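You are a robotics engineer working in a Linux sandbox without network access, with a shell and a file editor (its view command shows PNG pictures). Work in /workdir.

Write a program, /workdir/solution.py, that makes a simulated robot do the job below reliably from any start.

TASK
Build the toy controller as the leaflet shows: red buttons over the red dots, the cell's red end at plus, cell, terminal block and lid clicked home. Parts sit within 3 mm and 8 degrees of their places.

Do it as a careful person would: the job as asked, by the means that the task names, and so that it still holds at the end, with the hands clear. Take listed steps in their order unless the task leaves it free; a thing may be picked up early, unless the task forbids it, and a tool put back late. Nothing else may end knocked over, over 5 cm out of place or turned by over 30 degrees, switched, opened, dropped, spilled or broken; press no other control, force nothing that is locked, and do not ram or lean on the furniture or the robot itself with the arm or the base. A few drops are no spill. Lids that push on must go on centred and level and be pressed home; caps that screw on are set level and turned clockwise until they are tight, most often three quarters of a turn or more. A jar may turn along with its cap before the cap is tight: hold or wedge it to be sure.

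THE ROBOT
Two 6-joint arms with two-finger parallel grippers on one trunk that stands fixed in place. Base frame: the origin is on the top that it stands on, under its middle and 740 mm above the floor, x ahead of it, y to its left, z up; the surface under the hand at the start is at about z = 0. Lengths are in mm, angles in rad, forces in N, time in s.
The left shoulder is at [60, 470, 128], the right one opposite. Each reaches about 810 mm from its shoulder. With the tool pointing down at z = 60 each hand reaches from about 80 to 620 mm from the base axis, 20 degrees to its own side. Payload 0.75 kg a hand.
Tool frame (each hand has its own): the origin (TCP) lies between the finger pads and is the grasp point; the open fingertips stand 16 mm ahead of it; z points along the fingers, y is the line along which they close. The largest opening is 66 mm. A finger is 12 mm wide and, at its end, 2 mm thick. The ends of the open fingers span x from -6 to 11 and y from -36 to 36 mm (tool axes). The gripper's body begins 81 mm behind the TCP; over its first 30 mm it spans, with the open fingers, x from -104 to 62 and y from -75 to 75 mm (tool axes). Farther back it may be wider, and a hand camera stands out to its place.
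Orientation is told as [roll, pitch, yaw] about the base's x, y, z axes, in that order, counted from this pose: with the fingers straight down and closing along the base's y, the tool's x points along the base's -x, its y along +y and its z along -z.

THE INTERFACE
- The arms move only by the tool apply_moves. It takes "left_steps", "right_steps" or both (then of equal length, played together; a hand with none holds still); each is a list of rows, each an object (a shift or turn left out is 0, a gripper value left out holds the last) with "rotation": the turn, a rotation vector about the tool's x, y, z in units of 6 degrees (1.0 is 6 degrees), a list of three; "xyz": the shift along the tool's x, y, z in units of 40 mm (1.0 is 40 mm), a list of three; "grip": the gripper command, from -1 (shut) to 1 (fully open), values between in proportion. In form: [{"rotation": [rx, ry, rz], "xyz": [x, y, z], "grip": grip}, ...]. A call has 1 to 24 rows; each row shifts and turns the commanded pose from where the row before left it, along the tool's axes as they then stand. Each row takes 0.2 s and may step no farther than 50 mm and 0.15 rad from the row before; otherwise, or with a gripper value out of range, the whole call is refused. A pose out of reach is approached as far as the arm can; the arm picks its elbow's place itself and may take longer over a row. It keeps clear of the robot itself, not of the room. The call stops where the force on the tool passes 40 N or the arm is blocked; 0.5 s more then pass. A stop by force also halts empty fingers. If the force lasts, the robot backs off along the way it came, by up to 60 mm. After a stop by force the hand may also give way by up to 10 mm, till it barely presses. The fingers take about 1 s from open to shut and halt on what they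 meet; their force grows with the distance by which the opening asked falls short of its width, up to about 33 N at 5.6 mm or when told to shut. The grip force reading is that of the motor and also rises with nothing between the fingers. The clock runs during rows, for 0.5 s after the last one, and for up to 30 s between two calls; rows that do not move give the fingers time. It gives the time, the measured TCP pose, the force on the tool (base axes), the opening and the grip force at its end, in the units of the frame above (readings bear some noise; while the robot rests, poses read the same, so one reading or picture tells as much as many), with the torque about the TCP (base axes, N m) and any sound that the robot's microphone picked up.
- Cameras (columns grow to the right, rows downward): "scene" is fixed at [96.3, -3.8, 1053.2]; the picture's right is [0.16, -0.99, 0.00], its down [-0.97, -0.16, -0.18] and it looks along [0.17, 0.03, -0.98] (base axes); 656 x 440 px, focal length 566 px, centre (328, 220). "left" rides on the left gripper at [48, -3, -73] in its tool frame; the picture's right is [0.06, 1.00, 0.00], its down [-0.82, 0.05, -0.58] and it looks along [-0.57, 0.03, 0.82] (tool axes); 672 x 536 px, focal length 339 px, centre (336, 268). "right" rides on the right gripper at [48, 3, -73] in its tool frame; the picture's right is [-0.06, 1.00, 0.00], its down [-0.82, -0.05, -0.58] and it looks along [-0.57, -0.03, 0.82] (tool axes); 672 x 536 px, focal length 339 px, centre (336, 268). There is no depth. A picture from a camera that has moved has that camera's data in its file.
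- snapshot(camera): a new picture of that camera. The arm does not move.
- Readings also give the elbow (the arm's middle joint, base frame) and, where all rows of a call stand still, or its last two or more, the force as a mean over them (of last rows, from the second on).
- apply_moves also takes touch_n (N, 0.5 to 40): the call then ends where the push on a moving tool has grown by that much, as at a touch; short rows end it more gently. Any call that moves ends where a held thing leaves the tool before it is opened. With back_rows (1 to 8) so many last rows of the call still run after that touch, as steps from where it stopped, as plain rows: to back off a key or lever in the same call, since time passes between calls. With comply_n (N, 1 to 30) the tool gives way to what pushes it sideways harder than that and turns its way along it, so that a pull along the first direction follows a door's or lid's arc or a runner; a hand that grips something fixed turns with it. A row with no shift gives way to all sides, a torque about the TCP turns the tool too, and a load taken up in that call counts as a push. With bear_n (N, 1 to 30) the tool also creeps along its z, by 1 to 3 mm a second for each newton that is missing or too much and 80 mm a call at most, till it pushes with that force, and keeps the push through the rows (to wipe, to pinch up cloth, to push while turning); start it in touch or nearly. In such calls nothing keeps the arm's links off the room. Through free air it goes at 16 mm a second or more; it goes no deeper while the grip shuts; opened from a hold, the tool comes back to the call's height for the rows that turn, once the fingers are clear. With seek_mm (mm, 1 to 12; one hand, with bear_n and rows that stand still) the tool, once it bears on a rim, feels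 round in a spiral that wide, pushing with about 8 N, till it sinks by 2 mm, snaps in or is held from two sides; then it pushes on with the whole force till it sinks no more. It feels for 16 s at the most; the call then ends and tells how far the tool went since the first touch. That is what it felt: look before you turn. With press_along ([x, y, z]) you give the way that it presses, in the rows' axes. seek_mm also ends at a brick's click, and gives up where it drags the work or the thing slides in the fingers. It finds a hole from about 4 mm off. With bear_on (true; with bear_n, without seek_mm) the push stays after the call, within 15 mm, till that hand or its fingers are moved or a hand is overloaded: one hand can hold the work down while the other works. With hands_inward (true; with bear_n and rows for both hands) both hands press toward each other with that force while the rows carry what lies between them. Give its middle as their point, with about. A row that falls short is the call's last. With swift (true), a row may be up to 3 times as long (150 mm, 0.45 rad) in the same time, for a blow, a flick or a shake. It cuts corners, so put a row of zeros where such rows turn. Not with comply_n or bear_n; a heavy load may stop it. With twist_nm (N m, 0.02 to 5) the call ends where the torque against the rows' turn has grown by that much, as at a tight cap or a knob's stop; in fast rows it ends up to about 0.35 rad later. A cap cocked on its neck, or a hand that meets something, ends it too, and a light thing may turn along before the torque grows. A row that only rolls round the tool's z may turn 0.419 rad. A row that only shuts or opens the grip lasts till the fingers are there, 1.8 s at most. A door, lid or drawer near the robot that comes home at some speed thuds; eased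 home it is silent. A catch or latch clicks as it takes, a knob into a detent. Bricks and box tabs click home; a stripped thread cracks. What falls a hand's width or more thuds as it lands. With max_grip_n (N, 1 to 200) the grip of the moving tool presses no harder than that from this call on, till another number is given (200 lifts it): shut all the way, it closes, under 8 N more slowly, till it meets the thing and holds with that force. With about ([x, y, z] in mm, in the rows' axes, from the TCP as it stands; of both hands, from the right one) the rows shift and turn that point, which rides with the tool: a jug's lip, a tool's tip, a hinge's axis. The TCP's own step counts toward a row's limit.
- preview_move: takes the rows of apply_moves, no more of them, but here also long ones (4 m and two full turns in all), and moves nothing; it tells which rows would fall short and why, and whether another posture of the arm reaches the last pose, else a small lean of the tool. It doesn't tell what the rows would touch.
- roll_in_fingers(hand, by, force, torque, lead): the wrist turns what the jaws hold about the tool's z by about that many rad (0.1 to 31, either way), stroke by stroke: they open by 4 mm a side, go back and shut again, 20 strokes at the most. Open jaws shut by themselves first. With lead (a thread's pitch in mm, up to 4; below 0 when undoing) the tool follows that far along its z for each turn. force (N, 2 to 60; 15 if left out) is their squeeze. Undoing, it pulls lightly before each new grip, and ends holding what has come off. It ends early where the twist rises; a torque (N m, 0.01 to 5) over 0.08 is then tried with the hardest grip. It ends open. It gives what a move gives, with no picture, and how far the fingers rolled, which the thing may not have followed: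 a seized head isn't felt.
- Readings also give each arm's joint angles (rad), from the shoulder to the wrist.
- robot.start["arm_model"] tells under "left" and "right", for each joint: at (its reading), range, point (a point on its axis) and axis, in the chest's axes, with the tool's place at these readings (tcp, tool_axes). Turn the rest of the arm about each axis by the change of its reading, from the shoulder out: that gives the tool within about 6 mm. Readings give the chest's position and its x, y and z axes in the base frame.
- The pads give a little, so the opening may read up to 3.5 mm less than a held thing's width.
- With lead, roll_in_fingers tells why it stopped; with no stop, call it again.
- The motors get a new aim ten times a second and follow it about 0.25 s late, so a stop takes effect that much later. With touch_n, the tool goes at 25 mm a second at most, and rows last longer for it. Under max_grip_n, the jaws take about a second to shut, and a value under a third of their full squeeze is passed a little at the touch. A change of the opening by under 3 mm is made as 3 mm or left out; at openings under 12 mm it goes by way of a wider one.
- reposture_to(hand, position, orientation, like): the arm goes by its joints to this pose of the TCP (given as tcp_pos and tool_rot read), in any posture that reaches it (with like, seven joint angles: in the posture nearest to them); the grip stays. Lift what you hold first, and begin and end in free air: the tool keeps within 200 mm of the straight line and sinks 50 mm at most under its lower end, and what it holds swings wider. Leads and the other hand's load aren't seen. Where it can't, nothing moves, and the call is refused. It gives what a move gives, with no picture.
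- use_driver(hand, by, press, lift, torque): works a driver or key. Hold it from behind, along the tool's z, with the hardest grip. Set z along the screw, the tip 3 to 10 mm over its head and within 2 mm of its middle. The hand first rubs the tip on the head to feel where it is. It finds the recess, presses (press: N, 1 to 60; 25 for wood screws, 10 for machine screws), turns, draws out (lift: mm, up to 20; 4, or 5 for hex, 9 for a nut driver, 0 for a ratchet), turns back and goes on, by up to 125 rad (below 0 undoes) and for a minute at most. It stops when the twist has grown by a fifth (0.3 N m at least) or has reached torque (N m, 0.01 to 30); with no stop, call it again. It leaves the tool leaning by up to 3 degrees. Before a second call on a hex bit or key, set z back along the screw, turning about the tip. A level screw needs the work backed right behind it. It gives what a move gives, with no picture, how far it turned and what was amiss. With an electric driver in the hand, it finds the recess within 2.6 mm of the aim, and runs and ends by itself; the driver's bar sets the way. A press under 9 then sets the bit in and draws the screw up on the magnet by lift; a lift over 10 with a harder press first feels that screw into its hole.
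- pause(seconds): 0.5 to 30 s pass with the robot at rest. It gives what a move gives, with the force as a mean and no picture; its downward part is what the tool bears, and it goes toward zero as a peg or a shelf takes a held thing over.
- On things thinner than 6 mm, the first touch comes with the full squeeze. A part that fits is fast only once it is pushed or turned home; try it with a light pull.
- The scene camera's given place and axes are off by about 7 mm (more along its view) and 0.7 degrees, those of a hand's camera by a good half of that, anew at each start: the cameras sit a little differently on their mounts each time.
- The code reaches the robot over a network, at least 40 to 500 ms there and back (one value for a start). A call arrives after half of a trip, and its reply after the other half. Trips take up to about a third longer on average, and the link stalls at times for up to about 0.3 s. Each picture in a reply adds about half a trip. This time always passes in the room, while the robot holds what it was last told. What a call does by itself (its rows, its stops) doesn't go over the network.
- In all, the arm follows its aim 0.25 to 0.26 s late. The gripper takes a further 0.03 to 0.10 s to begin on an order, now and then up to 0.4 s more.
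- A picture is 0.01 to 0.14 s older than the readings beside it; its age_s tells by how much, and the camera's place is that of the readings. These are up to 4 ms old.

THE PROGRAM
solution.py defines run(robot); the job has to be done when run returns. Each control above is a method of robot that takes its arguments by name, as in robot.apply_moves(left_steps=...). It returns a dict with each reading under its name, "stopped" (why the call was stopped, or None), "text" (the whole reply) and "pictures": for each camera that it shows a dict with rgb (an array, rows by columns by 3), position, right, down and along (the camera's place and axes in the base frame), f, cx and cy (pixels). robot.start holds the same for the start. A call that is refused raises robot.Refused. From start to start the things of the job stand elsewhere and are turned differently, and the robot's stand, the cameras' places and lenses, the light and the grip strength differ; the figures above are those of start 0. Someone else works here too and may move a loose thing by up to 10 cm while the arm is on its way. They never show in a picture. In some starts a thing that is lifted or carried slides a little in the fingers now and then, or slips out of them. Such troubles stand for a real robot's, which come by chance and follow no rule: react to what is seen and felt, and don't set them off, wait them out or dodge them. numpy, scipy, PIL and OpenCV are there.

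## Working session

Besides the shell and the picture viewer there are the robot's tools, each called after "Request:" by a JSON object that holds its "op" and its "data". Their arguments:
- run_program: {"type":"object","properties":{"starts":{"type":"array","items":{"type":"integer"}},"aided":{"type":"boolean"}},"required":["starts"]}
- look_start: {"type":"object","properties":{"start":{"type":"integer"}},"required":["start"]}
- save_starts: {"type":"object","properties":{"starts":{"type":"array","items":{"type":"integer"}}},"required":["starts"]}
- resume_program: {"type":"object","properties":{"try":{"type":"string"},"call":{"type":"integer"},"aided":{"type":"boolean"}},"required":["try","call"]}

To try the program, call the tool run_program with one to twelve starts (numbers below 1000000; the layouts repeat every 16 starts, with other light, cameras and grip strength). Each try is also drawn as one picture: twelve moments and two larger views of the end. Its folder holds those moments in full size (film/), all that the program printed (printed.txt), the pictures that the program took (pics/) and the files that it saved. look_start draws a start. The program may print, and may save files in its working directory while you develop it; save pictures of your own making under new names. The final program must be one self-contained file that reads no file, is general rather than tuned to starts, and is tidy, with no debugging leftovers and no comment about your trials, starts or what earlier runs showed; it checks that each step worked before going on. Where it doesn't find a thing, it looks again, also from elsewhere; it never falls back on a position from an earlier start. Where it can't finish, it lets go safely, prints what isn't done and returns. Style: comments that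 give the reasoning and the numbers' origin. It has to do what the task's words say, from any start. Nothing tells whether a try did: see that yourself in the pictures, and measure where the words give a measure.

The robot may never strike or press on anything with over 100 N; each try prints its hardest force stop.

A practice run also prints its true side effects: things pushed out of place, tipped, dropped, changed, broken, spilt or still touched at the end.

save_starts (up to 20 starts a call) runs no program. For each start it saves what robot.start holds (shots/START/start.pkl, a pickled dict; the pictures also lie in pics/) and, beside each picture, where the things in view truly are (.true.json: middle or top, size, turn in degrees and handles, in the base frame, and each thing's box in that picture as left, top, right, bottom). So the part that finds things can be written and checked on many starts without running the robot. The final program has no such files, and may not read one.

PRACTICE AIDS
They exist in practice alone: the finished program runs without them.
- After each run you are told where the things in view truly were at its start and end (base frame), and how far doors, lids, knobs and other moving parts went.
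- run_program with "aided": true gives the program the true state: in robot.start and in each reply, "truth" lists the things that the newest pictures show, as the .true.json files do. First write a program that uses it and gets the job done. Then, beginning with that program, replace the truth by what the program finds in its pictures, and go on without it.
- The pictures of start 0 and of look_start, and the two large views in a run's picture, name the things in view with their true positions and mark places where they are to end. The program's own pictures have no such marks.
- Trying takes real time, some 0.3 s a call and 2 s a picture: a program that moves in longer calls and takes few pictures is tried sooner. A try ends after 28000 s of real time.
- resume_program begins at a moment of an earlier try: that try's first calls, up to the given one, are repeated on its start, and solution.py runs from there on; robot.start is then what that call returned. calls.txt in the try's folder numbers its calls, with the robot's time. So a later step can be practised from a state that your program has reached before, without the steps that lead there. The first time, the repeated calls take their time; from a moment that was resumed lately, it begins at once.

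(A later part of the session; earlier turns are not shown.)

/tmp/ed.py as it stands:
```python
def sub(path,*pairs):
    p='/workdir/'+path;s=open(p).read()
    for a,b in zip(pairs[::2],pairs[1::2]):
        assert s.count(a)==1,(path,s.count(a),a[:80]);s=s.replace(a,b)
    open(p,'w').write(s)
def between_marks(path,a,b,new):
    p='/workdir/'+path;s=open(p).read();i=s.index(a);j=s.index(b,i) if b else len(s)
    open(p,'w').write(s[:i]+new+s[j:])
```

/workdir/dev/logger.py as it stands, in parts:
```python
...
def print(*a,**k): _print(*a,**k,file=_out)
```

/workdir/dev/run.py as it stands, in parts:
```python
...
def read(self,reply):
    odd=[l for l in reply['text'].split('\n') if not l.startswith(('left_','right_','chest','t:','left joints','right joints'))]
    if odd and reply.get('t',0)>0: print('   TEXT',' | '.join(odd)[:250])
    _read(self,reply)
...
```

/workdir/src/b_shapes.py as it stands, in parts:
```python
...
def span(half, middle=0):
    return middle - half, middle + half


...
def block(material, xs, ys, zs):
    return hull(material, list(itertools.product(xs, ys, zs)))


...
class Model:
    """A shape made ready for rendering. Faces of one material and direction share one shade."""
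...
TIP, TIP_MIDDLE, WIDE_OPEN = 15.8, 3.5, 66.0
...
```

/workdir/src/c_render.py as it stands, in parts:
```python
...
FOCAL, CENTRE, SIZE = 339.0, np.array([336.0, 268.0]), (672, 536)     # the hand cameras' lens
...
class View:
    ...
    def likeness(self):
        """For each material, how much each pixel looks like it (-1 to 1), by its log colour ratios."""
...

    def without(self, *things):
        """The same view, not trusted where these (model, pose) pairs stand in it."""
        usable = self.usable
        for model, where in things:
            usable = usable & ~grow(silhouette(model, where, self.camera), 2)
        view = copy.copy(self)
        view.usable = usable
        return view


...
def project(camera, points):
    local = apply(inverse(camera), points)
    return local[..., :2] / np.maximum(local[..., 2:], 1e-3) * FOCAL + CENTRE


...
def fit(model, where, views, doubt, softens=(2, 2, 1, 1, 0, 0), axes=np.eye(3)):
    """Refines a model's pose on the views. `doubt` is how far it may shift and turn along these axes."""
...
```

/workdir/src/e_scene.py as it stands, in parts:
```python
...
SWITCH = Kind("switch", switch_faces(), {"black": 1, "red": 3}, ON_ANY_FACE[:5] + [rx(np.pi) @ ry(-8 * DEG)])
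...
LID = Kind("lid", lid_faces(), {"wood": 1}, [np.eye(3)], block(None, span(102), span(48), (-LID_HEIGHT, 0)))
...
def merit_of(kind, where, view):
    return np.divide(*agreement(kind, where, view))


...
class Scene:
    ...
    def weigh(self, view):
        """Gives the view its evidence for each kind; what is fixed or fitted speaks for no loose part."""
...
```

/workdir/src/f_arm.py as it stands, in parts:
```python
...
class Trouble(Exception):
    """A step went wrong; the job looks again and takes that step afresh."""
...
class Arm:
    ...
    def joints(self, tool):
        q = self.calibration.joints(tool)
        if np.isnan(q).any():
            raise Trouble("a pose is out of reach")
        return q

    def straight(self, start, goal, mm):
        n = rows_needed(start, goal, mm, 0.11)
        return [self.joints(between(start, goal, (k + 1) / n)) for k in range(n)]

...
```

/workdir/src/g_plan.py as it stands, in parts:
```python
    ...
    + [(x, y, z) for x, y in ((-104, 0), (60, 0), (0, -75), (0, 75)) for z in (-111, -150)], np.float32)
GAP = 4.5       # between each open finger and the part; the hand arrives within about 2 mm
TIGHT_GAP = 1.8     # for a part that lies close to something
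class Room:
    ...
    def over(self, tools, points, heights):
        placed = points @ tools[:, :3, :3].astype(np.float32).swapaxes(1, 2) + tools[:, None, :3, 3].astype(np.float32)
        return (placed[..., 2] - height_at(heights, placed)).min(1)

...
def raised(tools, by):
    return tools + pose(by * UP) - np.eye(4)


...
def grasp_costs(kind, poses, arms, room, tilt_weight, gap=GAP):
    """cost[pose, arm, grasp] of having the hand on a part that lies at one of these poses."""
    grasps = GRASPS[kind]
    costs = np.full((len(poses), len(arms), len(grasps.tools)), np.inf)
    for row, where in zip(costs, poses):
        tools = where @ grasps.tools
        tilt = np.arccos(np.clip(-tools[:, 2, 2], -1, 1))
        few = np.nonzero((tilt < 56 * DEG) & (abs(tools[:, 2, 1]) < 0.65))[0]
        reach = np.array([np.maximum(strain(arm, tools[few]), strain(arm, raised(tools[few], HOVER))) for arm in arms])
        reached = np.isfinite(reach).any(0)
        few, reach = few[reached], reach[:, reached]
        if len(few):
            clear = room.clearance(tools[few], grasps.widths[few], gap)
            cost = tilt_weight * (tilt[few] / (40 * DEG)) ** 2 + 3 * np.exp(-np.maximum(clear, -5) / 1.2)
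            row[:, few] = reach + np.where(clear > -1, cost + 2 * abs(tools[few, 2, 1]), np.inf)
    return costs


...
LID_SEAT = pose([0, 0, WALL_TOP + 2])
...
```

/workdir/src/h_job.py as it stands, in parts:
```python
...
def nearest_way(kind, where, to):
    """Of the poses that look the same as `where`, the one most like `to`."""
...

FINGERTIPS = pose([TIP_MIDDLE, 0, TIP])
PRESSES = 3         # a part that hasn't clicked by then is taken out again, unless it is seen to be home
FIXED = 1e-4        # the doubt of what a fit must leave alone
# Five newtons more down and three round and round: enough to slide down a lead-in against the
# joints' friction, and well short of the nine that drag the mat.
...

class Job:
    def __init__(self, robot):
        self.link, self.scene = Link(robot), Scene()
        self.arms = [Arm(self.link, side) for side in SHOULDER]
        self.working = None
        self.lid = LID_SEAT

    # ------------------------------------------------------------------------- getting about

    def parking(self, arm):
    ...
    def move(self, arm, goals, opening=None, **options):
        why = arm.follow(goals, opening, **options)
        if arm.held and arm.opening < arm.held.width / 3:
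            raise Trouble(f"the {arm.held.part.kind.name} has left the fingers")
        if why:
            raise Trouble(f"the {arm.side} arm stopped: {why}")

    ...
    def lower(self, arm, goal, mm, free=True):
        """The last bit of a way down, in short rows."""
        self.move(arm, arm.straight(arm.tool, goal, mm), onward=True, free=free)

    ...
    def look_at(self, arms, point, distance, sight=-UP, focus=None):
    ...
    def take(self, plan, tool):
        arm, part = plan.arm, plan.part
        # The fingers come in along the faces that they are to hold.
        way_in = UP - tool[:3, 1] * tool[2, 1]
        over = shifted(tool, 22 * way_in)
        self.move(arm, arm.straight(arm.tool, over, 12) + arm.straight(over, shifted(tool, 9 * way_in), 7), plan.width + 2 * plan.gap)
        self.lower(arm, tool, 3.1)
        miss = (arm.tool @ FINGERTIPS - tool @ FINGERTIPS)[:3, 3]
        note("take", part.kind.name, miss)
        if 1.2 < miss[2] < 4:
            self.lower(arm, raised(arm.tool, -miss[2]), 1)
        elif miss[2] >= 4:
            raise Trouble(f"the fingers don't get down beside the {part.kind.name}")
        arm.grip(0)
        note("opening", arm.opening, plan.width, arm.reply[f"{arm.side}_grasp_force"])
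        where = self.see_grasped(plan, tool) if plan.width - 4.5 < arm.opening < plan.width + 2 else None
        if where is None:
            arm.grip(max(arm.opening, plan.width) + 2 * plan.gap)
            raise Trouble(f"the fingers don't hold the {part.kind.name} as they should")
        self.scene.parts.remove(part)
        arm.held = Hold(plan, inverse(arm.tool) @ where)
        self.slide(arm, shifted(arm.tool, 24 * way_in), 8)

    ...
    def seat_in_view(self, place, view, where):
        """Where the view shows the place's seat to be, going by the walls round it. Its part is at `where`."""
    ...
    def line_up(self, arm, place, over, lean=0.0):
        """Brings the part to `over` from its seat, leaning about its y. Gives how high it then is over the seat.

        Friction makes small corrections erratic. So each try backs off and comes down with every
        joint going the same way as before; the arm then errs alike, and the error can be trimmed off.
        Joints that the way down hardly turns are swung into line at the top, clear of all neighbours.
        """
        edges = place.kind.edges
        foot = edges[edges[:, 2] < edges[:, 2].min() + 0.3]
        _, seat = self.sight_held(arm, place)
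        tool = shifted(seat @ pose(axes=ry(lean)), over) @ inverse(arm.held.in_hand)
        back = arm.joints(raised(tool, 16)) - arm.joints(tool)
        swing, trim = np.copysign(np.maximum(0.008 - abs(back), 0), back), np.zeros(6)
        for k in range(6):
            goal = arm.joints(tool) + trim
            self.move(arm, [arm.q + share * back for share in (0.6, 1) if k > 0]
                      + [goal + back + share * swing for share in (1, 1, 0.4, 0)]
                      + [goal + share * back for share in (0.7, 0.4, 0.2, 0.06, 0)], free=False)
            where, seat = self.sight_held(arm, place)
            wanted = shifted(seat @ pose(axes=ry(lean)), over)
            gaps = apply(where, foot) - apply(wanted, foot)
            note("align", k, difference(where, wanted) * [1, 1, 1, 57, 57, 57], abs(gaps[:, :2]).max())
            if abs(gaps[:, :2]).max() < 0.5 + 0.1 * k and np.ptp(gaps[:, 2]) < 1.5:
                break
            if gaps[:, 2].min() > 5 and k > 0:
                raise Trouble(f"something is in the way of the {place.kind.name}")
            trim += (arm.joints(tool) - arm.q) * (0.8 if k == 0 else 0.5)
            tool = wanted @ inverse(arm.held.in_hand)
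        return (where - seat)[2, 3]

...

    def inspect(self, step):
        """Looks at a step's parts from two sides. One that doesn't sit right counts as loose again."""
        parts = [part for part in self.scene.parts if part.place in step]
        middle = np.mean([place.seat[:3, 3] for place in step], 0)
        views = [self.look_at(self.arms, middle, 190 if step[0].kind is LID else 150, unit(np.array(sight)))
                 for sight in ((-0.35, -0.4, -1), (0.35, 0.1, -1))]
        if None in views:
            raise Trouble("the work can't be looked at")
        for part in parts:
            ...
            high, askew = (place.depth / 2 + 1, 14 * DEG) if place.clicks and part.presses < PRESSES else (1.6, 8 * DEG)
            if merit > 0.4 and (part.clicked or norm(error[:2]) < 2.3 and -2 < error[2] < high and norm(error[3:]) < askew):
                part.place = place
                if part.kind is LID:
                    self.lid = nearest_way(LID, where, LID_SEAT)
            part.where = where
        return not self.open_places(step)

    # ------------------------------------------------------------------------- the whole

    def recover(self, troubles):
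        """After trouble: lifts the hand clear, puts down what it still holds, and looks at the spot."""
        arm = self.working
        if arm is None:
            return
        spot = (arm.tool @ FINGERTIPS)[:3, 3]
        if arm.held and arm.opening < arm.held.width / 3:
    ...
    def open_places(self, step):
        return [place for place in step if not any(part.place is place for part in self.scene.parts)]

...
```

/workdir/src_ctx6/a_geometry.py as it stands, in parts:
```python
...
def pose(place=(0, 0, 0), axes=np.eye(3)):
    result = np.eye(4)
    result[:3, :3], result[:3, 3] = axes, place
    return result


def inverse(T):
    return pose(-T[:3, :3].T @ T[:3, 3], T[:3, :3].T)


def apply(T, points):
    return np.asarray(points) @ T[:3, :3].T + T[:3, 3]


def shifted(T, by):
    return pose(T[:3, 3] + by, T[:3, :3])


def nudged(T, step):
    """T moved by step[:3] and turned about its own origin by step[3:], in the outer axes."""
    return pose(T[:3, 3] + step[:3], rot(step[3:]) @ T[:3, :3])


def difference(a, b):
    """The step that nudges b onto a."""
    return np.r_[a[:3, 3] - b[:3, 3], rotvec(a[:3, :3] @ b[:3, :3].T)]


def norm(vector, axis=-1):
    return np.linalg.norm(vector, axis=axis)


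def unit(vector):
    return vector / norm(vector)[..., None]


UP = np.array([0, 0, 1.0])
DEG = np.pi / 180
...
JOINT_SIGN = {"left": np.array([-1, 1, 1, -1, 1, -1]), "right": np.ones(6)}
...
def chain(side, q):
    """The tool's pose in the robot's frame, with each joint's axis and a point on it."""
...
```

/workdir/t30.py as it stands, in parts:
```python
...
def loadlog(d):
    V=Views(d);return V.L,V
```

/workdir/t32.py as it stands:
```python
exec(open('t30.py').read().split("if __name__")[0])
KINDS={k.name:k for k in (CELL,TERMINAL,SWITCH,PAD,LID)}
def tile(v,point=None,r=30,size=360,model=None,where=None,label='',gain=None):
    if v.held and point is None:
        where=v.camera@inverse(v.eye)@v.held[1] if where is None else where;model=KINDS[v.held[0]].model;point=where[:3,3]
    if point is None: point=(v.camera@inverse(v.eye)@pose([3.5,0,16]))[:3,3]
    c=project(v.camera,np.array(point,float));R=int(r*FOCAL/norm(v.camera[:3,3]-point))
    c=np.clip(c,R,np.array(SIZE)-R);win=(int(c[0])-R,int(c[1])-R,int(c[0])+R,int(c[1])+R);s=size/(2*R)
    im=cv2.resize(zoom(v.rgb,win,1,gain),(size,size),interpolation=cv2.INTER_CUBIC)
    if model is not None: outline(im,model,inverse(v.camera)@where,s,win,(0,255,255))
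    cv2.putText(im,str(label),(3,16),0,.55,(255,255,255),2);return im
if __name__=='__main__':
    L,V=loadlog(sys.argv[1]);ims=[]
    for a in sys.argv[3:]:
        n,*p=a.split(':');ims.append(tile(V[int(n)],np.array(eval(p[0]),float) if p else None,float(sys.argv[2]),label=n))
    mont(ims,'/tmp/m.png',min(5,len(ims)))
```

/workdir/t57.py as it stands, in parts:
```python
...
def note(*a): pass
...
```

View /tmp/m.png

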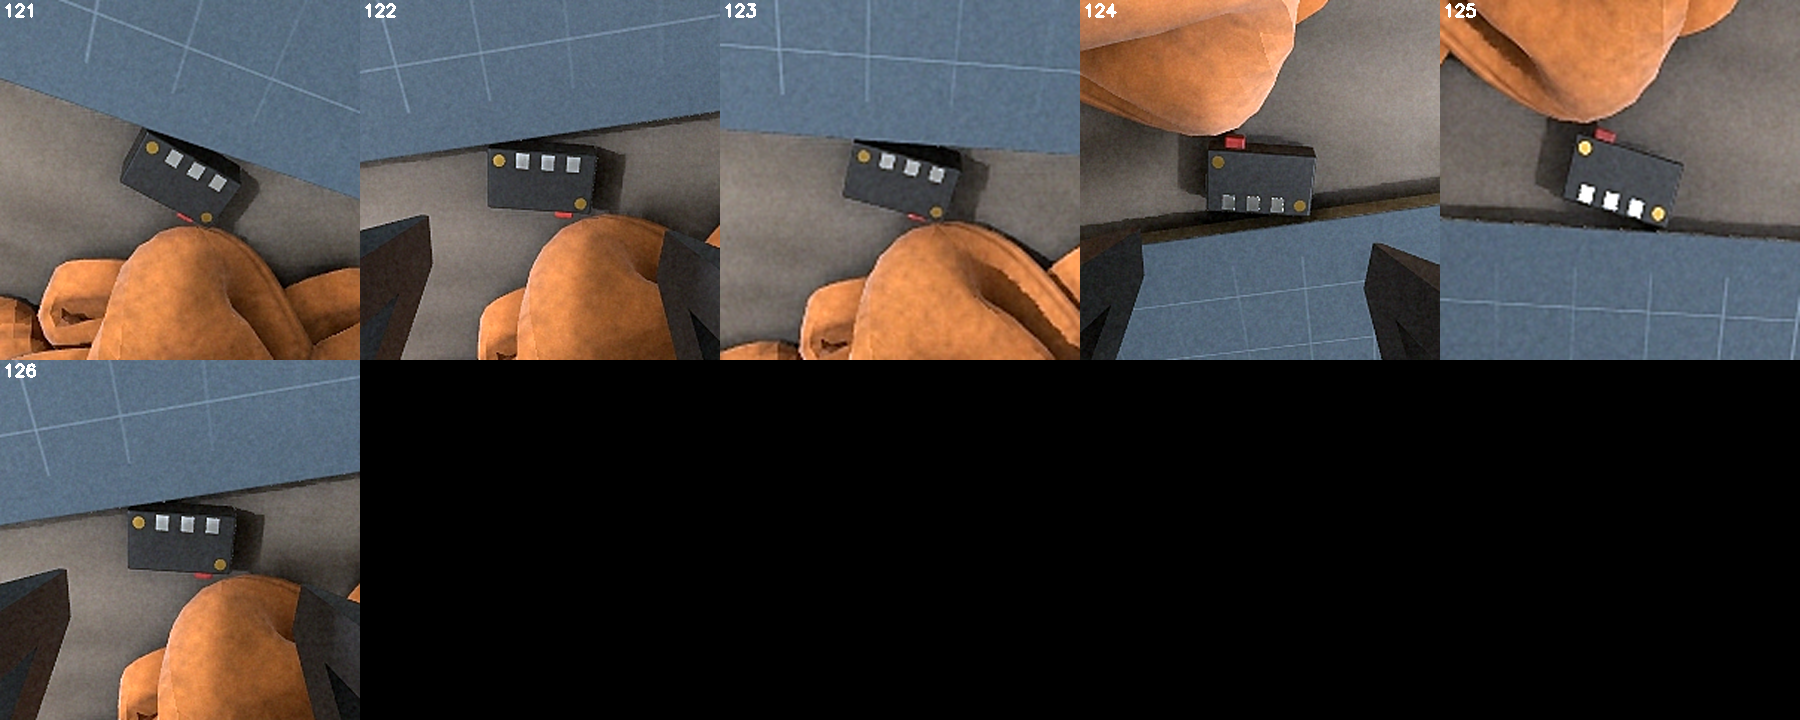

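```bash
cd /workdir && export OMP_NUM_THREADS=1 OPENBLAS_NUM_THREADS=1; cat t30.py; cat > t58.py <<'E'
exec(open('tl.py').read())
# tool poses (true, relative to the last look) after each call
run,side,a,b=sys.argv[1],sys.argv[2],int(sys.argv[3]),int(sys.argv[4])
L,V=loadlog(run);c=0;s=0;ref=None
for n,k,r in L:
    if n=='view':
        if k['side']==side: ref=(k['camera']@inverse(k['eye']),last,k['base'])
        continue
    if n=='start': continue
    c+=1
    if side+'_joint angles' in r: last=np.delete(r[side+'_joint angles'],2)*JOINT_SIGN[side]
    if a<=c<=b and ref is not None and n!='snapshot':
        T0,q0,B=ref
        A=B@chain(side,q0)[0];C=B@chain(side,last)[0]
        T=nudged(T0,difference(C,A));o=r[side+'_opening']
        tips=apply(T,[[x,s*(o/2+1),TIP] for s in(-1,1) for x in(-1.5,8.5)])
        print(c,n,len(k.get(side+'_steps',[])),(T@FINGERTIPS)[:3,3].round(1),tips.round(1).tolist(),r[side+'_ft_force'],last.round(3))
E
python3 t58.py 020_start14 left 337 356
```

```text
exec(open('lib0.py').read())
class Views:
    def __init__(s,d):
        s.d='/workdir/runs/'+d+'/'
        if not os.path.exists(s.d+'light.pkl'):
            L=pickle.load(open(s.d+'log.pkl','rb'))
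            for n,k,r in L: r.pop('pictures',None)
            pickle.dump(L,open(s.d+'light.pkl','wb'));os.remove(s.d+'log.pkl')
        s.L=pickle.load(open(s.d+'light.pkl','rb'));s.meta=[None]+[k for n,k,r in s.L if n=='view']
        s.files=[None]+sorted([f for f in glob.glob(s.d+'pics/*.png') if not os.path.basename(f).startswith('000')],key=lambda f:int(os.path.basename(f).split('_')[0]))
    def __len__(s): return len(s.meta)
    def __getitem__(s,i):
        kw=s.meta[i];rgb=cv2.imread(s.files[i])[...,::-1].astype(np.float32)*kw['gains']
        fingers=render(Model(finger_faces(kw['opening'],85)),inverse(kw['eye']))[0]>0
        v=View(kw['camera'],rgb,~grow(fingers,4));v.__dict__.update({k:kw[k] for k in kw if k!='camera'});v.tool=v.camera@inverse(v.eye);return v
def loadlog(d):
    V=Views(d);return V.L,V
337 apply_moves 7 [-190.1  229.9   52.2] [[-166.2, 230.2, 52.6], [-168.2, 220.4, 52.6], [-212.1, 239.4, 51.8], [-214.0, 229.6, 51.8]] [-10.1, 7.2, -1.2] [-0.6   0.82  0.83 -0.    1.52 -0.35]
339 apply_moves 4 [-191.2  229.1   13.6] [[-171.1, 230.1, 13.7], [-173.2, 220.3, 13.7], [-209.2, 237.9, 13.5], [-211.2, 228.1, 13.5]] [0.5, -0.4, 2.1] [-0.6   0.84  0.92 -0.    1.41 -0.34]
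340 apply_moves 3 [-191.7  228.2   12.1] [[-171.9, 229.3, 12.1], [-173.9, 219.5, 12.2], [-209.5, 237.0, 12.0], [-211.5, 227.2, 12.1]] [-9.0, 7.0, 11.4] [-0.6   0.85  0.91 -0.    1.42 -0.34]
341 apply_moves 4 [-193.3  226.1   47.9] [[-173.3, 227.1, 47.9], [-175.3, 217.3, 47.9], [-211.3, 234.9, 47.8], [-213.3, 225.1, 47.9]] [0.6, 1.1, -2.6] [-0.6   0.81  0.86 -0.    1.51 -0.34]
342 apply_moves 5 [-193.4  188.8  118.9] [[-159.5, 193.9, 120.1], [-159.5, 184.2, 117.5], [-227.3, 193.5, 120.4], [-227.3, 183.8, 117.7]] [7.2, -6.0, 0.0] [-0.71  0.45  1.27  0.18  1.26 -0.7 ]
344 apply_moves 24 [-190.7  222.1   67. ] [[-209.2, 207.0, 67.6], [-213.8, 215.9, 67.7], [-167.6, 228.3, 66.4], [-172.2, 237.2, 66.5]] [-8.2, 5.4, -0.1] [-0.63  0.71  0.97  0.04  1.44  2.09]
345 apply_moves 7 [-189.5  228.2   51.3] [[-213.5, 228.1, 52.2], [-211.5, 237.9, 51.6], [-167.6, 218.6, 50.9], [-165.6, 228.4, 50.4]] [-7.5, 3.5, -0.9] [-0.6   0.79  0.89 -0.    1.49  2.79]
347 apply_moves 4 [-191.8  229.9   13.9] [[-211.8, 228.9, 13.8], [-209.8, 238.7, 13.8], [-173.8, 221.1, 13.9], [-171.8, 230.9, 13.9]] [1.5, -0.3, 2.5] [-0.6   0.81  0.97 -0.    1.39  2.79]
348 apply_moves 3 [-191.9  229.6   11.3] [[-211.7, 228.6, 11.3], [-209.7, 238.4, 11.3], [-174.2, 220.7, 11.2], [-172.1, 230.5, 11.3]] [-1.5, 1.4, 12.0] [-0.6   0.81  0.97  0.    1.38  2.8 ]
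349 apply_moves 4 [-192.7  226.7   46.5] [[-212.7, 225.9, 46.5], [-210.6, 235.6, 46.5], [-174.7, 217.7, 46.4], [-172.6, 227.5, 46.5]] [0.0, 1.0, -4.0] [-0.61  0.77  0.94  0.    1.46  2.8 ]
350 apply_moves 4 [-193.8  206.5  122.2] [[-227.7, 201.6, 121.2], [-227.7, 211.3, 123.8], [-159.9, 201.7, 120.7], [-159.9, 211.4, 123.3]] [8.6, -5.8, 1.0] [-0.69  0.48  1.21  0.17  1.28  2.46]
352 apply_moves 24 [-190.3  227.6   51.2] [[-166.4, 227.0, 50.3], [-168.8, 217.3, 50.8], [-211.9, 237.9, 51.5], [-214.3, 228.2, 52.1]] [-10.8, 6.6, -1.1] [-0.6   0.82  0.83 -0.    1.52 -0.32]
353 apply_moves 1 [-190.1  227.9   51.3] [[-166.2, 228.0, 50.4], [-168.3, 218.2, 51.0], [-212.0, 237.6, 51.6], [-214.1, 227.8, 52.2]] [-10.7, 6.7, -0.4] [-0.6   0.82  0.83 -0.    1.52 -0.34]
355 apply_moves 4 [-190.9  228.3   12. ] [[-170.9, 229.3, 12.0], [-172.9, 219.5, 12.0], [-208.9, 237.0, 12.1], [-210.9, 227.2, 12.1]] [1.7, -1.9, 2.8] [-0.6   0.84  0.92 -0.    1.41 -0.35]
356 apply_moves 3 [-191.4  227.5   10.6] [[-171.6, 228.6, 10.5], [-173.6, 218.8, 10.6], [-209.3, 236.2, 10.6], [-211.2, 226.4, 10.7]] [-4.5, 1.9, 12.2] [-0.6   0.84  0.92 -0.    1.41 -0.35]
```

```bash
cd /workdir && grep -v "^   look" runs/020_start13/debug.txt | sed -E 's/ +/ /g; s/\[ /[/g; s/ \]/]/g' | cut -c1-150 | grep -B7 -A2 TROUB; echo ======; grep -v "^   look" runs/020_start12/debug.txt | sed -E 's/ +/ /g; s/\[ /[/g; s/ \]/]/g' | cut -c1-150 | grep -B7 -A2 TROUB; echo =====; for r in 7 6 12 13 11 14; do grep "^take" runs/020_start$r/debug.txt | sed -E 's/ +/ /g; s/\[ /[/g; s/ \]/]/g;s/take //;s/key pad/p/;s/switch/s/' | tr '\n' ' '; echo; echo; done
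```

```text
RESULT cell [0.23 0.13 0.37 0. -1.88 0.27] 0.95 True
PLAN terminal block [-136.12 70.16 16.58] [-0. 1. -0.] 0.92 left None 4.61 [-0.56 0.43 -0.71] 119.2 21.8 39.79
PLAN terminal block [-135.88 69.89 16.54] [0. 1. 0.] 0.9 left None 4.48 None 119.2 21.8 39.79
PLAN terminal block [-135.94 70.03 16.36] [-0. -1. -0.] 0.81 left None 5.19 None 170.5 21.8 39.79
take terminal block [-0.46 -0.09 1.46]
opening 20.8 21.8 33.2
at grasp [-0.49 0. -1.69 0. 0.03 -0.] 1.42 -0.16 0.45
TROUBLE the fingers don't hold the terminal block as they should
PLAN terminal block [-135.97 70.07 16.38] [-0. -1. -0.01] 0.8 left None 6.3 None 199.8 21.8 39.79
take terminal block [-1.75 -0.73 -1.97]
opening 20.8 21.8 33.0
at grasp [-1.25 0. -1.33 0. 0.29 -0.] 1.25 -0.16 0.35
TROUBLE the fingers don't hold the terminal block as they should
PLAN terminal block [-136.26 70.12 16.53] [0. -1. -0.01] 0.85 left None 7.34 None 221.6 21.8 39.79
take terminal block [-0.47 -0.1 -1.06]
opening 20.8 21.8 33.0
at grasp [-0.54 0. -1.53 0. -0.06 -0.] 1.26 -0.19 0.19
TROUBLE the fingers don't hold the terminal block as they should
PLAN terminal block [-136.72 69.93 16.66] [0. -1. -0.01] 0.82 right None 8.3 None 165.8 21.8 39.79
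take terminal block [1.46 0.13 -2.46]
opening 20.8 21.8 33.0
at grasp [-1.3 0. -2.25 0. -0.26 -0.] -1.5 -0.14 0.03
TROUBLE the fingers don't hold the terminal block as they should
PLAN terminal block [-136.68 69.96 16.66] [0. -1. -0.01] 0.74 left None 8.91 None 253.0 21.8 39.79
take terminal block [0.5 -1.67 -0.51]
opening 20.8 21.8 32.7
at grasp [-2.22 0. -0.27 0. 0.48 -0.] 1.22 -0.16 0.21
TROUBLE the fingers don't hold the terminal block as they should
PLAN terminal block [-136.41 70.75 16.87] [-0. 1. -0.01] 0.71 left None 9.63 None 300.9 14.8 0.0
PLAN terminal block [-138.29 69.31 16.67] [-0. -1. -0.01] 0.65 right None 10.19 [-0.55 -0.15 -0.82] 283.2 21.8 39.79
PLAN terminal block [-138.27 69.33 16.64] [-0. -1. -0.01] 0.63 right None 10.26 [0.05 -0.57 -0.82] 283.2 21.8 39.79
PLAN terminal block [-138.4 69.4 16.55] [-0. -1. -0.01] 0.66 right None 10.26 None 283.2 21.8 39.79
take terminal block [0.65 0.29 2.04]
opening 20.8 21.8 33.2
at grasp [-0.01 -0. 0.28 0. 0.28 -0.] -0.57 -0.16 0.02
TROUBLE the fingers don't hold the terminal block as they should
PLAN terminal block [-138.22 69.27 16.66] [-0. -1. -0.01] 0.66 left None 10.79 None 340.7 21.8 0.0
take terminal block [-0.52 -0.07 -0.94]
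======
PLAN cell [-232.09 76.83 18.] [0. 0. 1.] 0.97 left cell 2.95 None 88.0 14 0.0
PLAN cell [-288.53 86.44 17.98] [0. 0. 1.] 0.97 left cell 2.95 [0.57 0. -0.82] 95.7 14 0.0
PLAN cell [-288.6 86.39 17.97] [0. 0. 1.] 0.96 left cell 2.96 None 101.3 14 0.0
take cell [0.29 -0.89 -0.88]
opening 12.5 14 31.0
at grasp [0.39 -0. -1.12 -0. 0.09 -0.] 0.11 0.99 1.36
 TEXT stopped in row 3 (left hand): the held thing left the tool; the commanded pose is now the measured one
TROUBLE the cell has left the fingers
PLAN cell [-292.91 85.87 18.] [0. -0. 1.] 0.97 left cell 2.95 [-0.56 0.08 -0.82] 126.1 14 0.0
PLAN cell [-292.9 85.37 17.99] [0. 0. 1.] 0.98 left cell 2.96 None 130.5 14 0.0
=====
cell [-1.87 -1.74 -4.08] terminal block [-0.32 -0.03 -0.66] terminal block [-1.05 0.4 0.49] terminal block [0.21 -0.09 0.12] s [0.26 -0.36 0.05] s [-1.02 -0.61 -0.13] s [0.13 1.24 0.21] s [0.24 0.33 0.64] s [-0.39 0.33 -0.22] s [-0.12 0.98 0.04] s [-0.59 -0.89 -0.72] s [-1.15 -0.37 -1.17] s [0.04 0.44 -0.49] lid [1.21 0.86 -1.3] p [-1.26 0.87 -0.17] p [0.34 -0.34 -0.99] p [0.52 0.81 0.08] p [1.39 0.48 -0.62] p [0.19 -0.83 -0.62] p [0.8 1.21 1.12] p [0.45 1.62 -1.22] p [-0.01 0.6 0.12] p [-0.44 0.49 0.53] 

cell [0.34 -0.56 -0.62] terminal block [-1.6 1.19 -0.7] terminal block [-1.48 -0.88 -0.02] s [-0.49 -1.05 -0.46] s [-0.49 -1.21 -0.94] s [0.17 -0.53 0.24] s [-0.61 -1.04 -0.57] s [0.46 -0.33 0.03] s [0.08 -0.66 0.05] s [-0.26 0.06 -0.9] s [-1.25 0.36 -1.] s [-0.62 -0.34 0.25] lid [0.72 0.07 1.75] p [1. -1.57 -1.87] p [-0.78 -0.03 -0.38] p [-1.31 -0.03 -0.62] p [0.35 0.39 0.37] p [-0.03 0.64 0.77] p [0. 0.34 0.55] p [0.83 -0.77 -0.97] p [0.87 1.08 0.05] p [-0.64 -0.29 0.19] p [0.4 0.41 0.33] p [-0.73 1.26 -0.03] 

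cell [0.29 -0.89 -0.88] cell [-1.13 0. -1.8] terminal block [0.78 0.24 1.05] terminal block [-1.18 0.91 0.63] terminal block [1.43 0.05 0.28] s [0.2 0.85 1.06] s [1.32 0.57 -0.17] s [-0.9 0.09 -0.93] s [-1.19 -0.09 -1.3] s [-0.35 -1.06 -3.18] s [-0.35 -0.05 -0.46] s [0.4 0.46 0.03] s [0.8 -1.83 0.17] s [3.38 -0.02 -2.62] s [-0.24 -1.24 -1.56] s [-0.01 -1.32 0.91] lid [1.36 1.51 -1.54] p [0.07 0.6 0.03] p [0.02 1.34 1.17] p [-0.44 1.77 -0.2] p [0.1 -0.81 -1.09] p [0.45 0.07 0.11] p [0.58 0.56 1.09] p [2.44 2.11 -1.66] p [0.73 -0.57 1.2] p [-0.04 0.71 -0.8] p [1. -0.45 -0.59] 

cell [-0.5 0.44 -0.01] terminal block [-0.46 -0.09 1.46] terminal block [-1.75 -0.73 -1.97] terminal block [-0.47 -0.1 -1.06] terminal block [1.46 0.13 -2.46] terminal block [0.5 -1.67 -0.51] terminal block [0.65 0.29 2.04] terminal block [-0.52 -0.07 -0.94] terminal block [-0.34 -0.38 0.46] terminal block [1.26 0.16 0.75] s [-0.57 -0.5 -0.01] s [-1.09 0.35 -0.57] s [0.32 0.21 -0.05] s [0.83 -0.08 0.17] s [0.05 -0.12 -0.55] s [0.55 -0.97 -2.01] s [-0.76 -0.88 0.05] s [0.11 0.15 0.78] s [0.47 -0.19 -0.39] s [0.83 -0.24 -1.37] lid [-1.12 -0.02 -0.41] p [-0.45 0.33 0.08] p [1.97 -0.7 -0.92] p [0.39 0.01 -1.49] p [0.6 -0.84 -0.12] p [0.14 -0.66 0.28] p [-0.3 2.26 -0.44] p [1.15 -0.47 0.01] p [0.15 0.32 -0.79] p [-0.48 -2.08 0.91] p [1.53 -1.19 -0.6] 

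cell [0.69 0.53 0.41] terminal block [0.32 0.41 0.24] terminal block [-0.2 -1.28 -0.14] terminal block [-0.18 -0.54 -0.81] s [-1.11 1.29 0.04] s [1. -0.39 -0.48] s [-1.12 -0.9 -1.49] s [0.95 0.11 -1.04] s [0.18 1.52 -0.21] s [-0.56 0.88 0.07] s [-1.26 2.51 0.65] s [-0.11 0.48 1.35] s [0.58 -0.28 -1.04] s [-0.75 1.55 -0.77] s [-0.69 1.61 0.06] s [0.08 0.73 0.1] s [-1.02 1.2 0.19] s [-0.6 0.21 -0.02] s [-0.29 0.95 -0.07] s [0.65 0.39 0.55] s [0.01 1.52 0.18] s [-0.48 -0.16 -0.98] 

cell [-0.32 -0.96 -0.33] terminal block [0.27 -0.43 -1.18] terminal block [-0.22 0.09 1.55] terminal block [-0.6 -1.58 0.57] s [-0.41 0.5 -0.41] s [-1.23 0.1 0.47] s [-0.21 -0.11 -1.06] s [0.12 -0.24 -0.35] s [-1.65 -1.21 -2.72] s [-0.41 -0.38 0.19] s [-2.56 -3.68 -4.72] s [-0.25 -1.54 -2.2] s [-3. -3.17 4.74] s [-1.63 -2.77 4.35] s [-2.23 -4.27 4.46] s [-2.28 -2.95 4.28] s [-1.96 -2.31 4.71] s [-2.47 -2.75 4.51] s [-1.7 -4.35 4.2] s [-3.51 -2.84 4.5] s [-3.38 -3.76 4.77] 
```

```bash
cd /workdir && export OMP_NUM_THREADS=1 OPENBLAS_NUM_THREADS=1; grep -B1 "^at grasp" runs/020_start13/debug.txt | head -30 | cut -c1-140; for r in 7 6 12 13 11 14; do grep "^at grasp" runs/020_start$r/debug.txt | awk '{printf "%s ", $(NF-1)}'; echo; done
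```

```text
   look #22 left grid [-0.25  0.32 -0.09] call 49 cpu 30
at grasp [ 0.47  0.   -0.89  0.    0.02 -0.  ] 0.61 0.99 0.9
--
   look #34 left NOGRID [-0.29  0.59  0.36] call 92 cpu 52
at grasp [-0.49  0.   -1.69  0.    0.03 -0.  ] 1.42 -0.16 0.45
--
   look #37 left NOGRID [-0.36  0.48  0.11] call 102 cpu 58
at grasp [-1.25  0.   -1.33  0.    0.29 -0.  ] 1.25 -0.16 0.35
--
   look #40 left NOGRID [-0.38  0.55  0.1 ] call 112 cpu 64
at grasp [-0.54  0.   -1.53  0.   -0.06 -0.  ] 1.26 -0.19 0.19
--
   look #43 right NOGRID [ 0.16 -0.23  0.31] call 123 cpu 71
at grasp [-1.3   0.   -2.25  0.   -0.26 -0.  ] -1.5 -0.14 0.03
--
   look #46 left NOGRID [-0.32  0.61  0.22] call 134 cpu 79
at grasp [-2.22  0.   -0.27  0.    0.48 -0.  ] 1.22 -0.16 0.21
--
   look #52 right NOGRID [ 0.14 -0.12  0.19] call 152 cpu 103
at grasp [-0.01 -0.    0.28  0.    0.28 -0.  ] -0.57 -0.16 0.02
--
   look #55 left grid [-0.18  0.54 -0.03] call 164 cpu 112
at grasp [ 0.87 -0.   -1.07 -0.    0.04  0.  ] 0.17 0.82 0.5
--
   look #60 left grid [-0.35  0.76  0.02] call 182 cpu 123
at grasp [ 0.13  0.    0.05  0.   -0.35  0.  ] -0.23 0.82 0.68
--
   look #65 left grid [-0.02  0.19 -0.08] call 199 cpu 126
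at grasp [ 0.22  0.   -0.04  0.    0.29  0.  ] 0.57 0.74 1.75
--
0.95 0.85 0.83 0.96 0.88 0.92 0.9 0.81 0.96 0.89 0.88 0.87 0.78 0.84 0.7 0.96 0.78 0.9 0.99 0.93 0.98 0.94 0.96 
0.95 0.85 0.94 0.89 0.83 0.82 0.89 0.81 0.8 0.79 0.92 0.93 0.85 0.89 0.88 0.97 0.93 0.99 0.98 0.96 0.88 0.98 0.95 0.98 
0.99 0.97 0.79 0.83 0.89 0.91 0.92 0.9 0.98 0.97 0.91 0.91 0.84 0.93 0.92 0.83 0.85 0.94 0.8 0.96 0.94 0.98 0.9 0.44 0.92 0.96 0.94 
0.99 -0.16 -0.16 -0.19 -0.14 -0.16 -0.16 0.82 0.82 0.74 0.93 0.9 0.91 0.83 0.88 0.97 0.88 0.93 0.91 0.93 0.78 0.9 0.99 0.96 0.94 0.96 0.87 0.99 0.88 0.97 0.98 
0.98 0.47 0.81 0.95 0.88 0.92 0.89 0.91 0.72 0.93 0.68 0.9 0.92 0.84 0.54 0.92 0.74 0.92 0.76 0.95 0.69 0.95 
0.95 0.81 0.84 0.9 0.88 0.86 0.87 0.87 0.88 0.91 0.76 0.83 
```

```bash
cd /workdir && export OMP_NUM_THREADS=1 OPENBLAS_NUM_THREADS=1; python3 t32.py 020_start13 30 '33:(-136,70,16)' '34:(-136,70,16)' '37:(-136,70,16)' '43:(-136,70,16)' '52:(-138,70,16)' '55:(-138,70,16)' '54:(-138,70,16)' '51:(-138,70,16)'; cat > t59.py <<'E'
exec(open('tl.py').read())
L,V=loadlog('020_start13')
for n in (33,34,43,52,55):
    v=V[n];c=project(v.camera,np.array([-137,70,18.])).astype(int)
    p=v.rgb[c[1]-12:c[1]+12:6,c[0]-24:c[0]+24:12].reshape(-1,3);l=np.log(p+6)
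    print(n,v.gains,np.median(p,0),np.median(l[:,0]-l[:,1]).round(2),np.median(l[:,2]-l[:,1]).round(2))
E
python3 t59.py
```

```text
33 [1.27 1.42 1.54] [ 54.73 154.42  97.69] -0.94 -0.42
34 [0.84 0.9  1.27] [ 70.   85.9 100. ] -0.19 0.14
43 [0.73 0.79 1.05] [67.81 85.79 97.37] -0.21 0.12
52 [0.78 0.84 1.14] [67.28 84.16 95.45] -0.21 0.13
55 [1.04 1.15 1.2 ] [ 44.4  134.97  83.13] -1.05 -0.46
```

View /tmp/m.png

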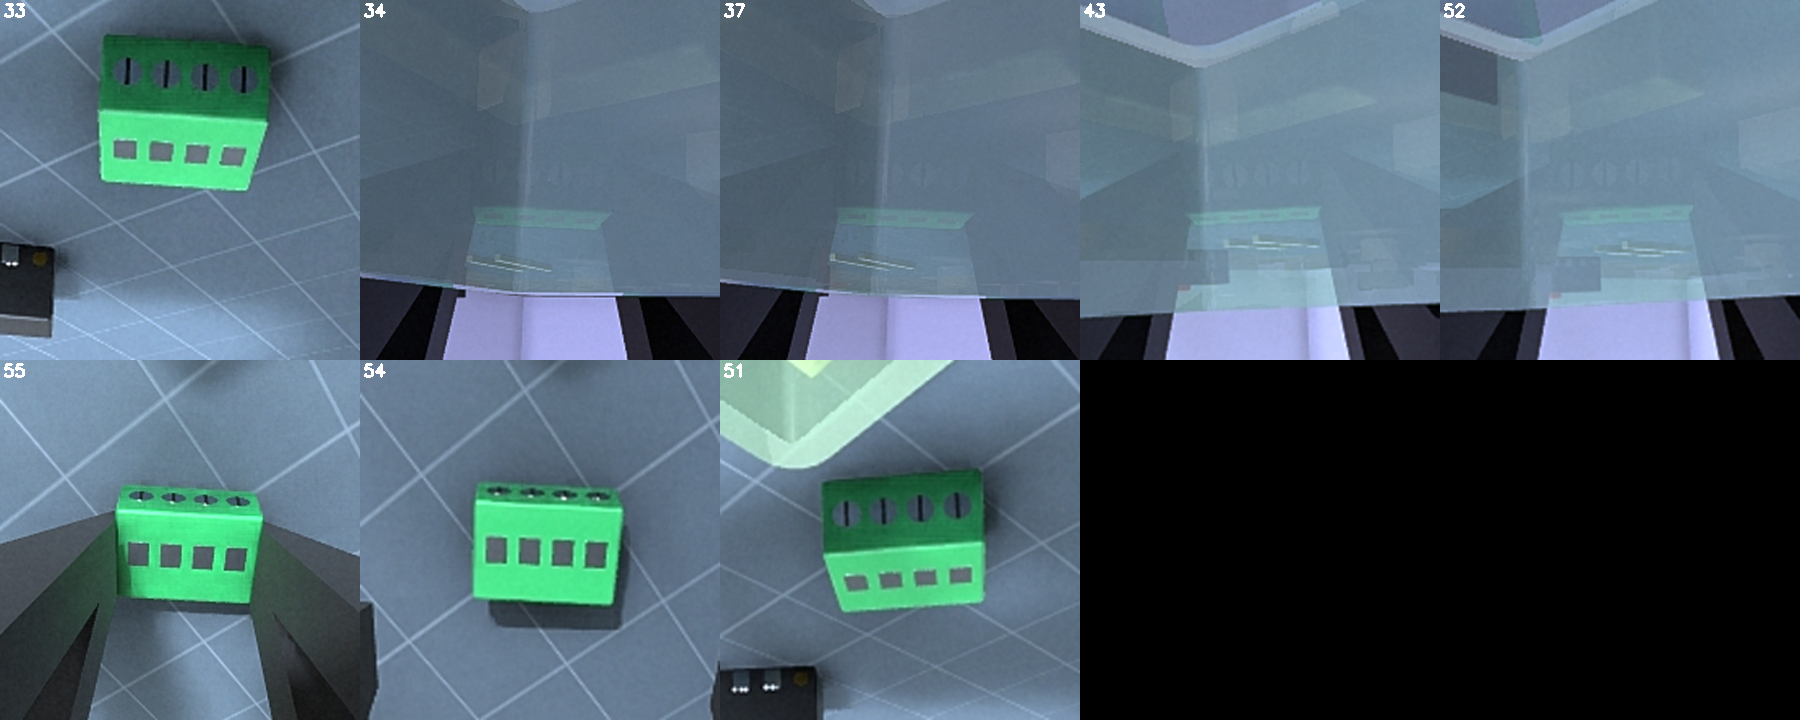

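```bash
cd /workdir && cp -r src src_ctx8
cat > /tmp/e1.py <<'E'
exec(open('/workdir/ed.py').read())
H='/workdir/src/h_job.py'
sub(H,'''class Job:
    def __init__(self, robot):''','''class Descent:
    """A way down to a pose that ends more exactly with each try.

    Friction makes small corrections erratic. So each try backs off and comes down with every
    joint going the same way as before; the arm then errs alike, and the error can be trimmed off.
    Joints that the way down hardly turns are swung into line at the top, clear of all neighbours.
    """

    def __init__(self, arm, tool, way_up=UP):
        self.arm, self.aimed, self.trim, self.share = arm, None, np.zeros(6), 0.8
        self.back = arm.joints(shifted(tool, 16 * way_up)) - arm.joints(tool)
        self.swing = np.copysign(np.maximum(0.008 - abs(self.back), 0), self.back)

    def next_try(self, tool):
        goals = []
        if self.aimed is not None:
            self.trim, self.share = self.trim + self.share * (self.aimed - self.arm.q), 0.5
            goals = [self.arm.q + share * self.back for share in (0.6, 1)]
        self.aimed = self.arm.joints(tool)
        return (goals + [self.aimed + self.trim + self.back + share * self.swing for share in (1, 1, 0.4, 0)]
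                + [self.aimed + self.trim + share * self.back for share in (0.7, 0.4, 0.2, 0.06, 0)])


class Job:
    def __init__(self, robot):''',
'''        over = shifted(tool, 22 * way_in)
        self.move(arm, arm.straight(arm.tool, over, 12) + arm.straight(over, shifted(tool, 9 * way_in), 7), plan.width + 2 * plan.gap)
        self.lower(arm, tool, 3.1)
''','''        over = shifted(tool, 12 * way_in)
        descent = Descent(arm, over, way_in)
        for k in range(4):
            self.move(arm, descent.next_try(over), None if k else plan.width + 2 * plan.gap, free=False)
            miss = (arm.tool @ FINGERTIPS - over @ FINGERTIPS)[:3, 3]
            note("over", k, miss)
            if norm(miss * [1, 1, 0.5]) < 1.0 + 0.15 * k:
                break
        self.lower(arm, tool, 3.1)
''',
'''        """Brings the part to `over` from its seat, leaning about its y. Gives how high it then is over the seat.

        Friction makes small corrections erratic. So each try backs off and comes down with every
        joint going the same way as before; the arm then errs alike, and the error can be trimmed off.
        Joints that the way down hardly turns are swung into line at the top, clear of all neighbours.
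        """
''','''        """Brings the part to `over` from its seat, leaning about its y. Gives how high it then is over the seat."""
''',
'''        back = arm.joints(raised(tool, 16)) - arm.joints(tool)
        swing, trim = np.copysign(np.maximum(0.008 - abs(back), 0), back), np.zeros(6)
        for k in range(6):
            goal = arm.joints(tool) + trim
            self.move(arm, [arm.q + share * back for share in (0.6, 1) if k > 0]
                      + [goal + back + share * swing for share in (1, 1, 0.4, 0)]
                      + [goal + share * back for share in (0.7, 0.4, 0.2, 0.06, 0)], free=False)
''','''        descent = Descent(arm, tool)
        for k in range(6):
            self.move(arm, descent.next_try(tool), free=False)
''',
'''            trim += (arm.joints(tool) - arm.q) * (0.8 if k == 0 else 0.5)
''','')
between_marks(H,'''    def inspect(self, step):''','''    # ------------------------------------------------------------------------- the whole''','''    def see_fitted(self, part, place, views, others):
        """The poses of a fitted part and of its seat, and how well the views bear the part out."""
        # Each view is first shifted onto the walls round the seat, so that the views agree there.
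        seats = [self.seat_in_view(place, view, part.where) for view in views]
        seat, views = seats[-1], [view.without(*others) for view in views]
        for view, seen in zip(views, seats):
            view.camera = seat @ inverse(seen) @ view.camera
        # A switch's dark sides hardly show among its neighbours; its top tells how high it stands.
        model, doubt = (SWITCH_TOP, [2, 2, 3] + [FIXED] * 3) if part.kind is SWITCH else (part.kind.model, [1, 1, 2, 0.1, 0.1, 0.05])
        where = fit(model, seat, views, doubt, (4, 3, 2, 2, 1, 1, 0))
        self.scene.parts.remove(part)
        for view in views:
            self.scene.weigh(view)
        self.scene.parts.append(part)
        merit = np.mean([merit_of(part.kind, where, view) for view in views])
        if part.kind is SWITCH and not any(view.shows_colour("red", apply(where, BUTTON)) for view in views):
            merit = 0
        return where, seat, merit

    def inspect(self, step):
        """Looks at a step's parts from two sides. One that doesn't sit right counts as loose again."""
        parts = [part for part in self.scene.parts if part.place in step]
        middle = np.mean([place.seat[:3, 3] for place in step], 0)
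        views = [self.look_at(self.arms, middle, 190 if step[0].kind is LID else 150, unit(np.array(sight)))
                 for sight in ((-0.35, -0.4, -1), (0.35, 0.1, -1))]
        if None in views:
            raise Trouble("the work can't be looked at")
        for part in parts:
            place, part.place = part.place, None
            others = [(other.kind.model, other.where) for other in parts if other is not part]
            part.where, seat, merit = self.see_fitted(part, place, views, others)
            error = difference(nearest_way(part.kind, part.where, seat), seat)
            note("RESULT", place.name, error * [1, 1, 1, 57, 57, 57], merit, part.clicked)
            # The task allows 3 mm and 8 degrees. A part caught on a lead-in stands 2 mm high or more;
            # one that has yet to click may do so, as long as it lies level.
            high, askew = (place.depth / 2 + 1, 14 * DEG) if place.clicks and part.presses < PRESSES else (1.7, 8 * DEG)
            if merit > 0.4 and (part.clicked or norm(error[:2]) < 2.3 and -2.5 < error[2] < high and norm(error[3:]) < askew):
                part.place = place
                if part.kind is LID:
                    self.lid = nearest_way(LID, part.where, LID_SEAT)
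        return not self.open_places(step)

''')
sub(H,'''FINGERTIPS = pose([TIP_MIDDLE, 0, TIP])
''','''FINGERTIPS = pose([TIP_MIDDLE, 0, TIP])
SWITCH_TOP = Model(block("black", span(13.9), span(4.85), (5, 7.9)) + block("red", span(2.45, 7), span(2.2), (7, 10.5)))
BUTTON = np.array([7, 0, 10.5])
''')
sub('/workdir/src/c_render.py','''    def without(self, *things):''','''    def shows_colour(self, material, point):
        u, v = np.clip(project(self.camera, point), 0, np.array(SIZE) - 1).astype(int)
        return self.likeness[material][v, u] > 0

    def without(self, *things):''')
sub('/workdir/src/g_plan.py','''GAP = 4.5 ''','''# The hand camera's lines of sight to what the fingers hold.
SIGHT_POINTS = np.array([(3.5 + 44.5 * k, y * (1 - k), 12 - 85 * k) for k in np.arange(0.2, 1, 0.03) for y in (-8, 8)], np.float32)
GAP = 4.5 ''',
'''            row[:, few] = reach''','''            cost += 2.5 * (room.over(tools[few], SIGHT_POINTS, room.heights) < 0)
            row[:, few] = reach''')
E
python3 /tmp/e1.py; cat ed.py; grep -n "def inspect" -A3 src/h_job.py; grep -n "the whole" src/h_job.py; cat t22.py
```

```text
def sub(path,*pairs):
    p='/workdir/'+path;s=open(p).read()
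    for a,b in zip(pairs[::2],pairs[1::2]):
        assert s.count(a)==1,(path,s.count(a),a[:80]);s=s.replace(a,b)
    open(p,'w').write(s)
def between_marks(path,a,b,new):
    p='/workdir/'+path;s=open(p).read();i=s.index(a);j=s.index(b,i) if b else len(s)
    open(p,'w').write(s[:i]+new+s[j:])
402:    def inspect(self, step):
403-        """Looks at a step's parts from two sides. One that doesn't sit right counts as loose again."""
404-        parts = [part for part in self.scene.parts if part.place in step]
405-        middle = np.mean([place.seat[:3, 3] for place in step], 0)
433:    # ------------------------------------------------------------------------- the whole
exec(open('slib.py').read())
class FakeArm:
    def __init__(s,side,base): s.side=side;s.calibration=Calibration(side);s.calibration.base=base
KINDS={K.name:K for K in(CELL,TERMINAL,SWITCH,LID,PAD)}
def load(k):
    V=survey(k);arms=[FakeArm(h,[v for v in V if v.side==h][0].base) for h in('left','right')]
    sc=Scene();sc.base=arms[0].calibration.base;sc.parts=[Part(KINDS[n],w) for n,w in pickle.load(open('v/scene%d.pkl'%k,'rb'))];sc.cloth_votes,sc.leaflet_feet=pickle.load(open('v/surr%d.pkl'%k,'rb'))
    sc.leaflet_feet=[f[1] if np.ndim(f) else f for f in sc.leaflet_feet]
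    return sc,arms
def tilt(T): return int(round(np.arccos(np.clip(-T[2,2],-1,1))/DEG))
def simulate(k):
    sc,arms=load(k);out=[];t0=time.process_time()
    for step in STEPS:
        places=list(step);kind=places[0].kind;n=0
        while places and n<14:
            n+=1;rooms={p:Room(sc.heights(p)) for p in sc.loose(kind)}
            plans=sorted([plan_carry(p,places,arms,rooms[p],False) for p in sc.loose(kind)],key=lambda p:p.cost);plan=plans[0]
            if plan.cost>2.8:
                cand=sorted(sc.loose(kind),key=lambda p:(grasp_costs(kind,[p.where],arms,rooms[p],.3)[0]+GRASPS[kind].costs).min()+3*(p.where[2,2]<.7)-2*getattr(p,'moved',0))
                plan=min([plan,plan_carry(cand[0],places,arms,rooms[cand[0]],True)],key=lambda p:p.cost)
            if not np.isfinite(plan.cost): out.append('STUCK %s %s'%(kind.name,[p.where[:3,3].round().tolist() for p in sc.loose(kind)]));break
            out.append('%s%s:%s%d/%d%s=%.1f'%(kind.name[0],'' if plan.place else '~',plan.arm.side[0].upper(),tilt(plan.part.where@plan.tool),tilt(plan.goal@plan.tool),('w' if plan.width>20 else 't' if plan.width==15.8 else '')+'!'*(plan.gap<3),plan.cost))
            plan.part.where=plan.goal;plan.part.place=plan.place;plan.part.moved=1
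            if plan.place: places.remove(plan.place)
    print(k,'yh %.0f'%inverse(arms[0].calibration.base)[1,3],' '.join(out),'%.0fs'%(time.process_time()-t0),flush=True)
if __name__=='__main__':
    for k in sys.argv[1:]: simulate(int(k))Traceback (most recent call last):
  File "/tmp/e1.py", line 3, in <module>
    sub(H,'''class Job:
    ~~~^^^^^^^^^^^^^^^^
        def __init__(self, robot):''','''class Descent:
        ^^^^^^^^^^^^^^^^^^^^^^^^^^^^^^^^^^^^^^^^^^^^^^^
    ...<56 lines>...
    '''            trim += (arm.joints(tool) - arm.q) * (0.8 if k == 0 else 0.5)
    ^^^^^^^^^^^^^^^^^^^^^^^^^^^^^^^^^^^^^^^^^^^^^^^^^^^^^^^^^^^^^^^^^^^^^^^^^^^^
    ''','')
    ^^^^^^^
  File "<string>", line 2, in sub
FileNotFoundError: [Errno 2] No such file or directory: '/workdir//workdir/src/h_job.py'
```

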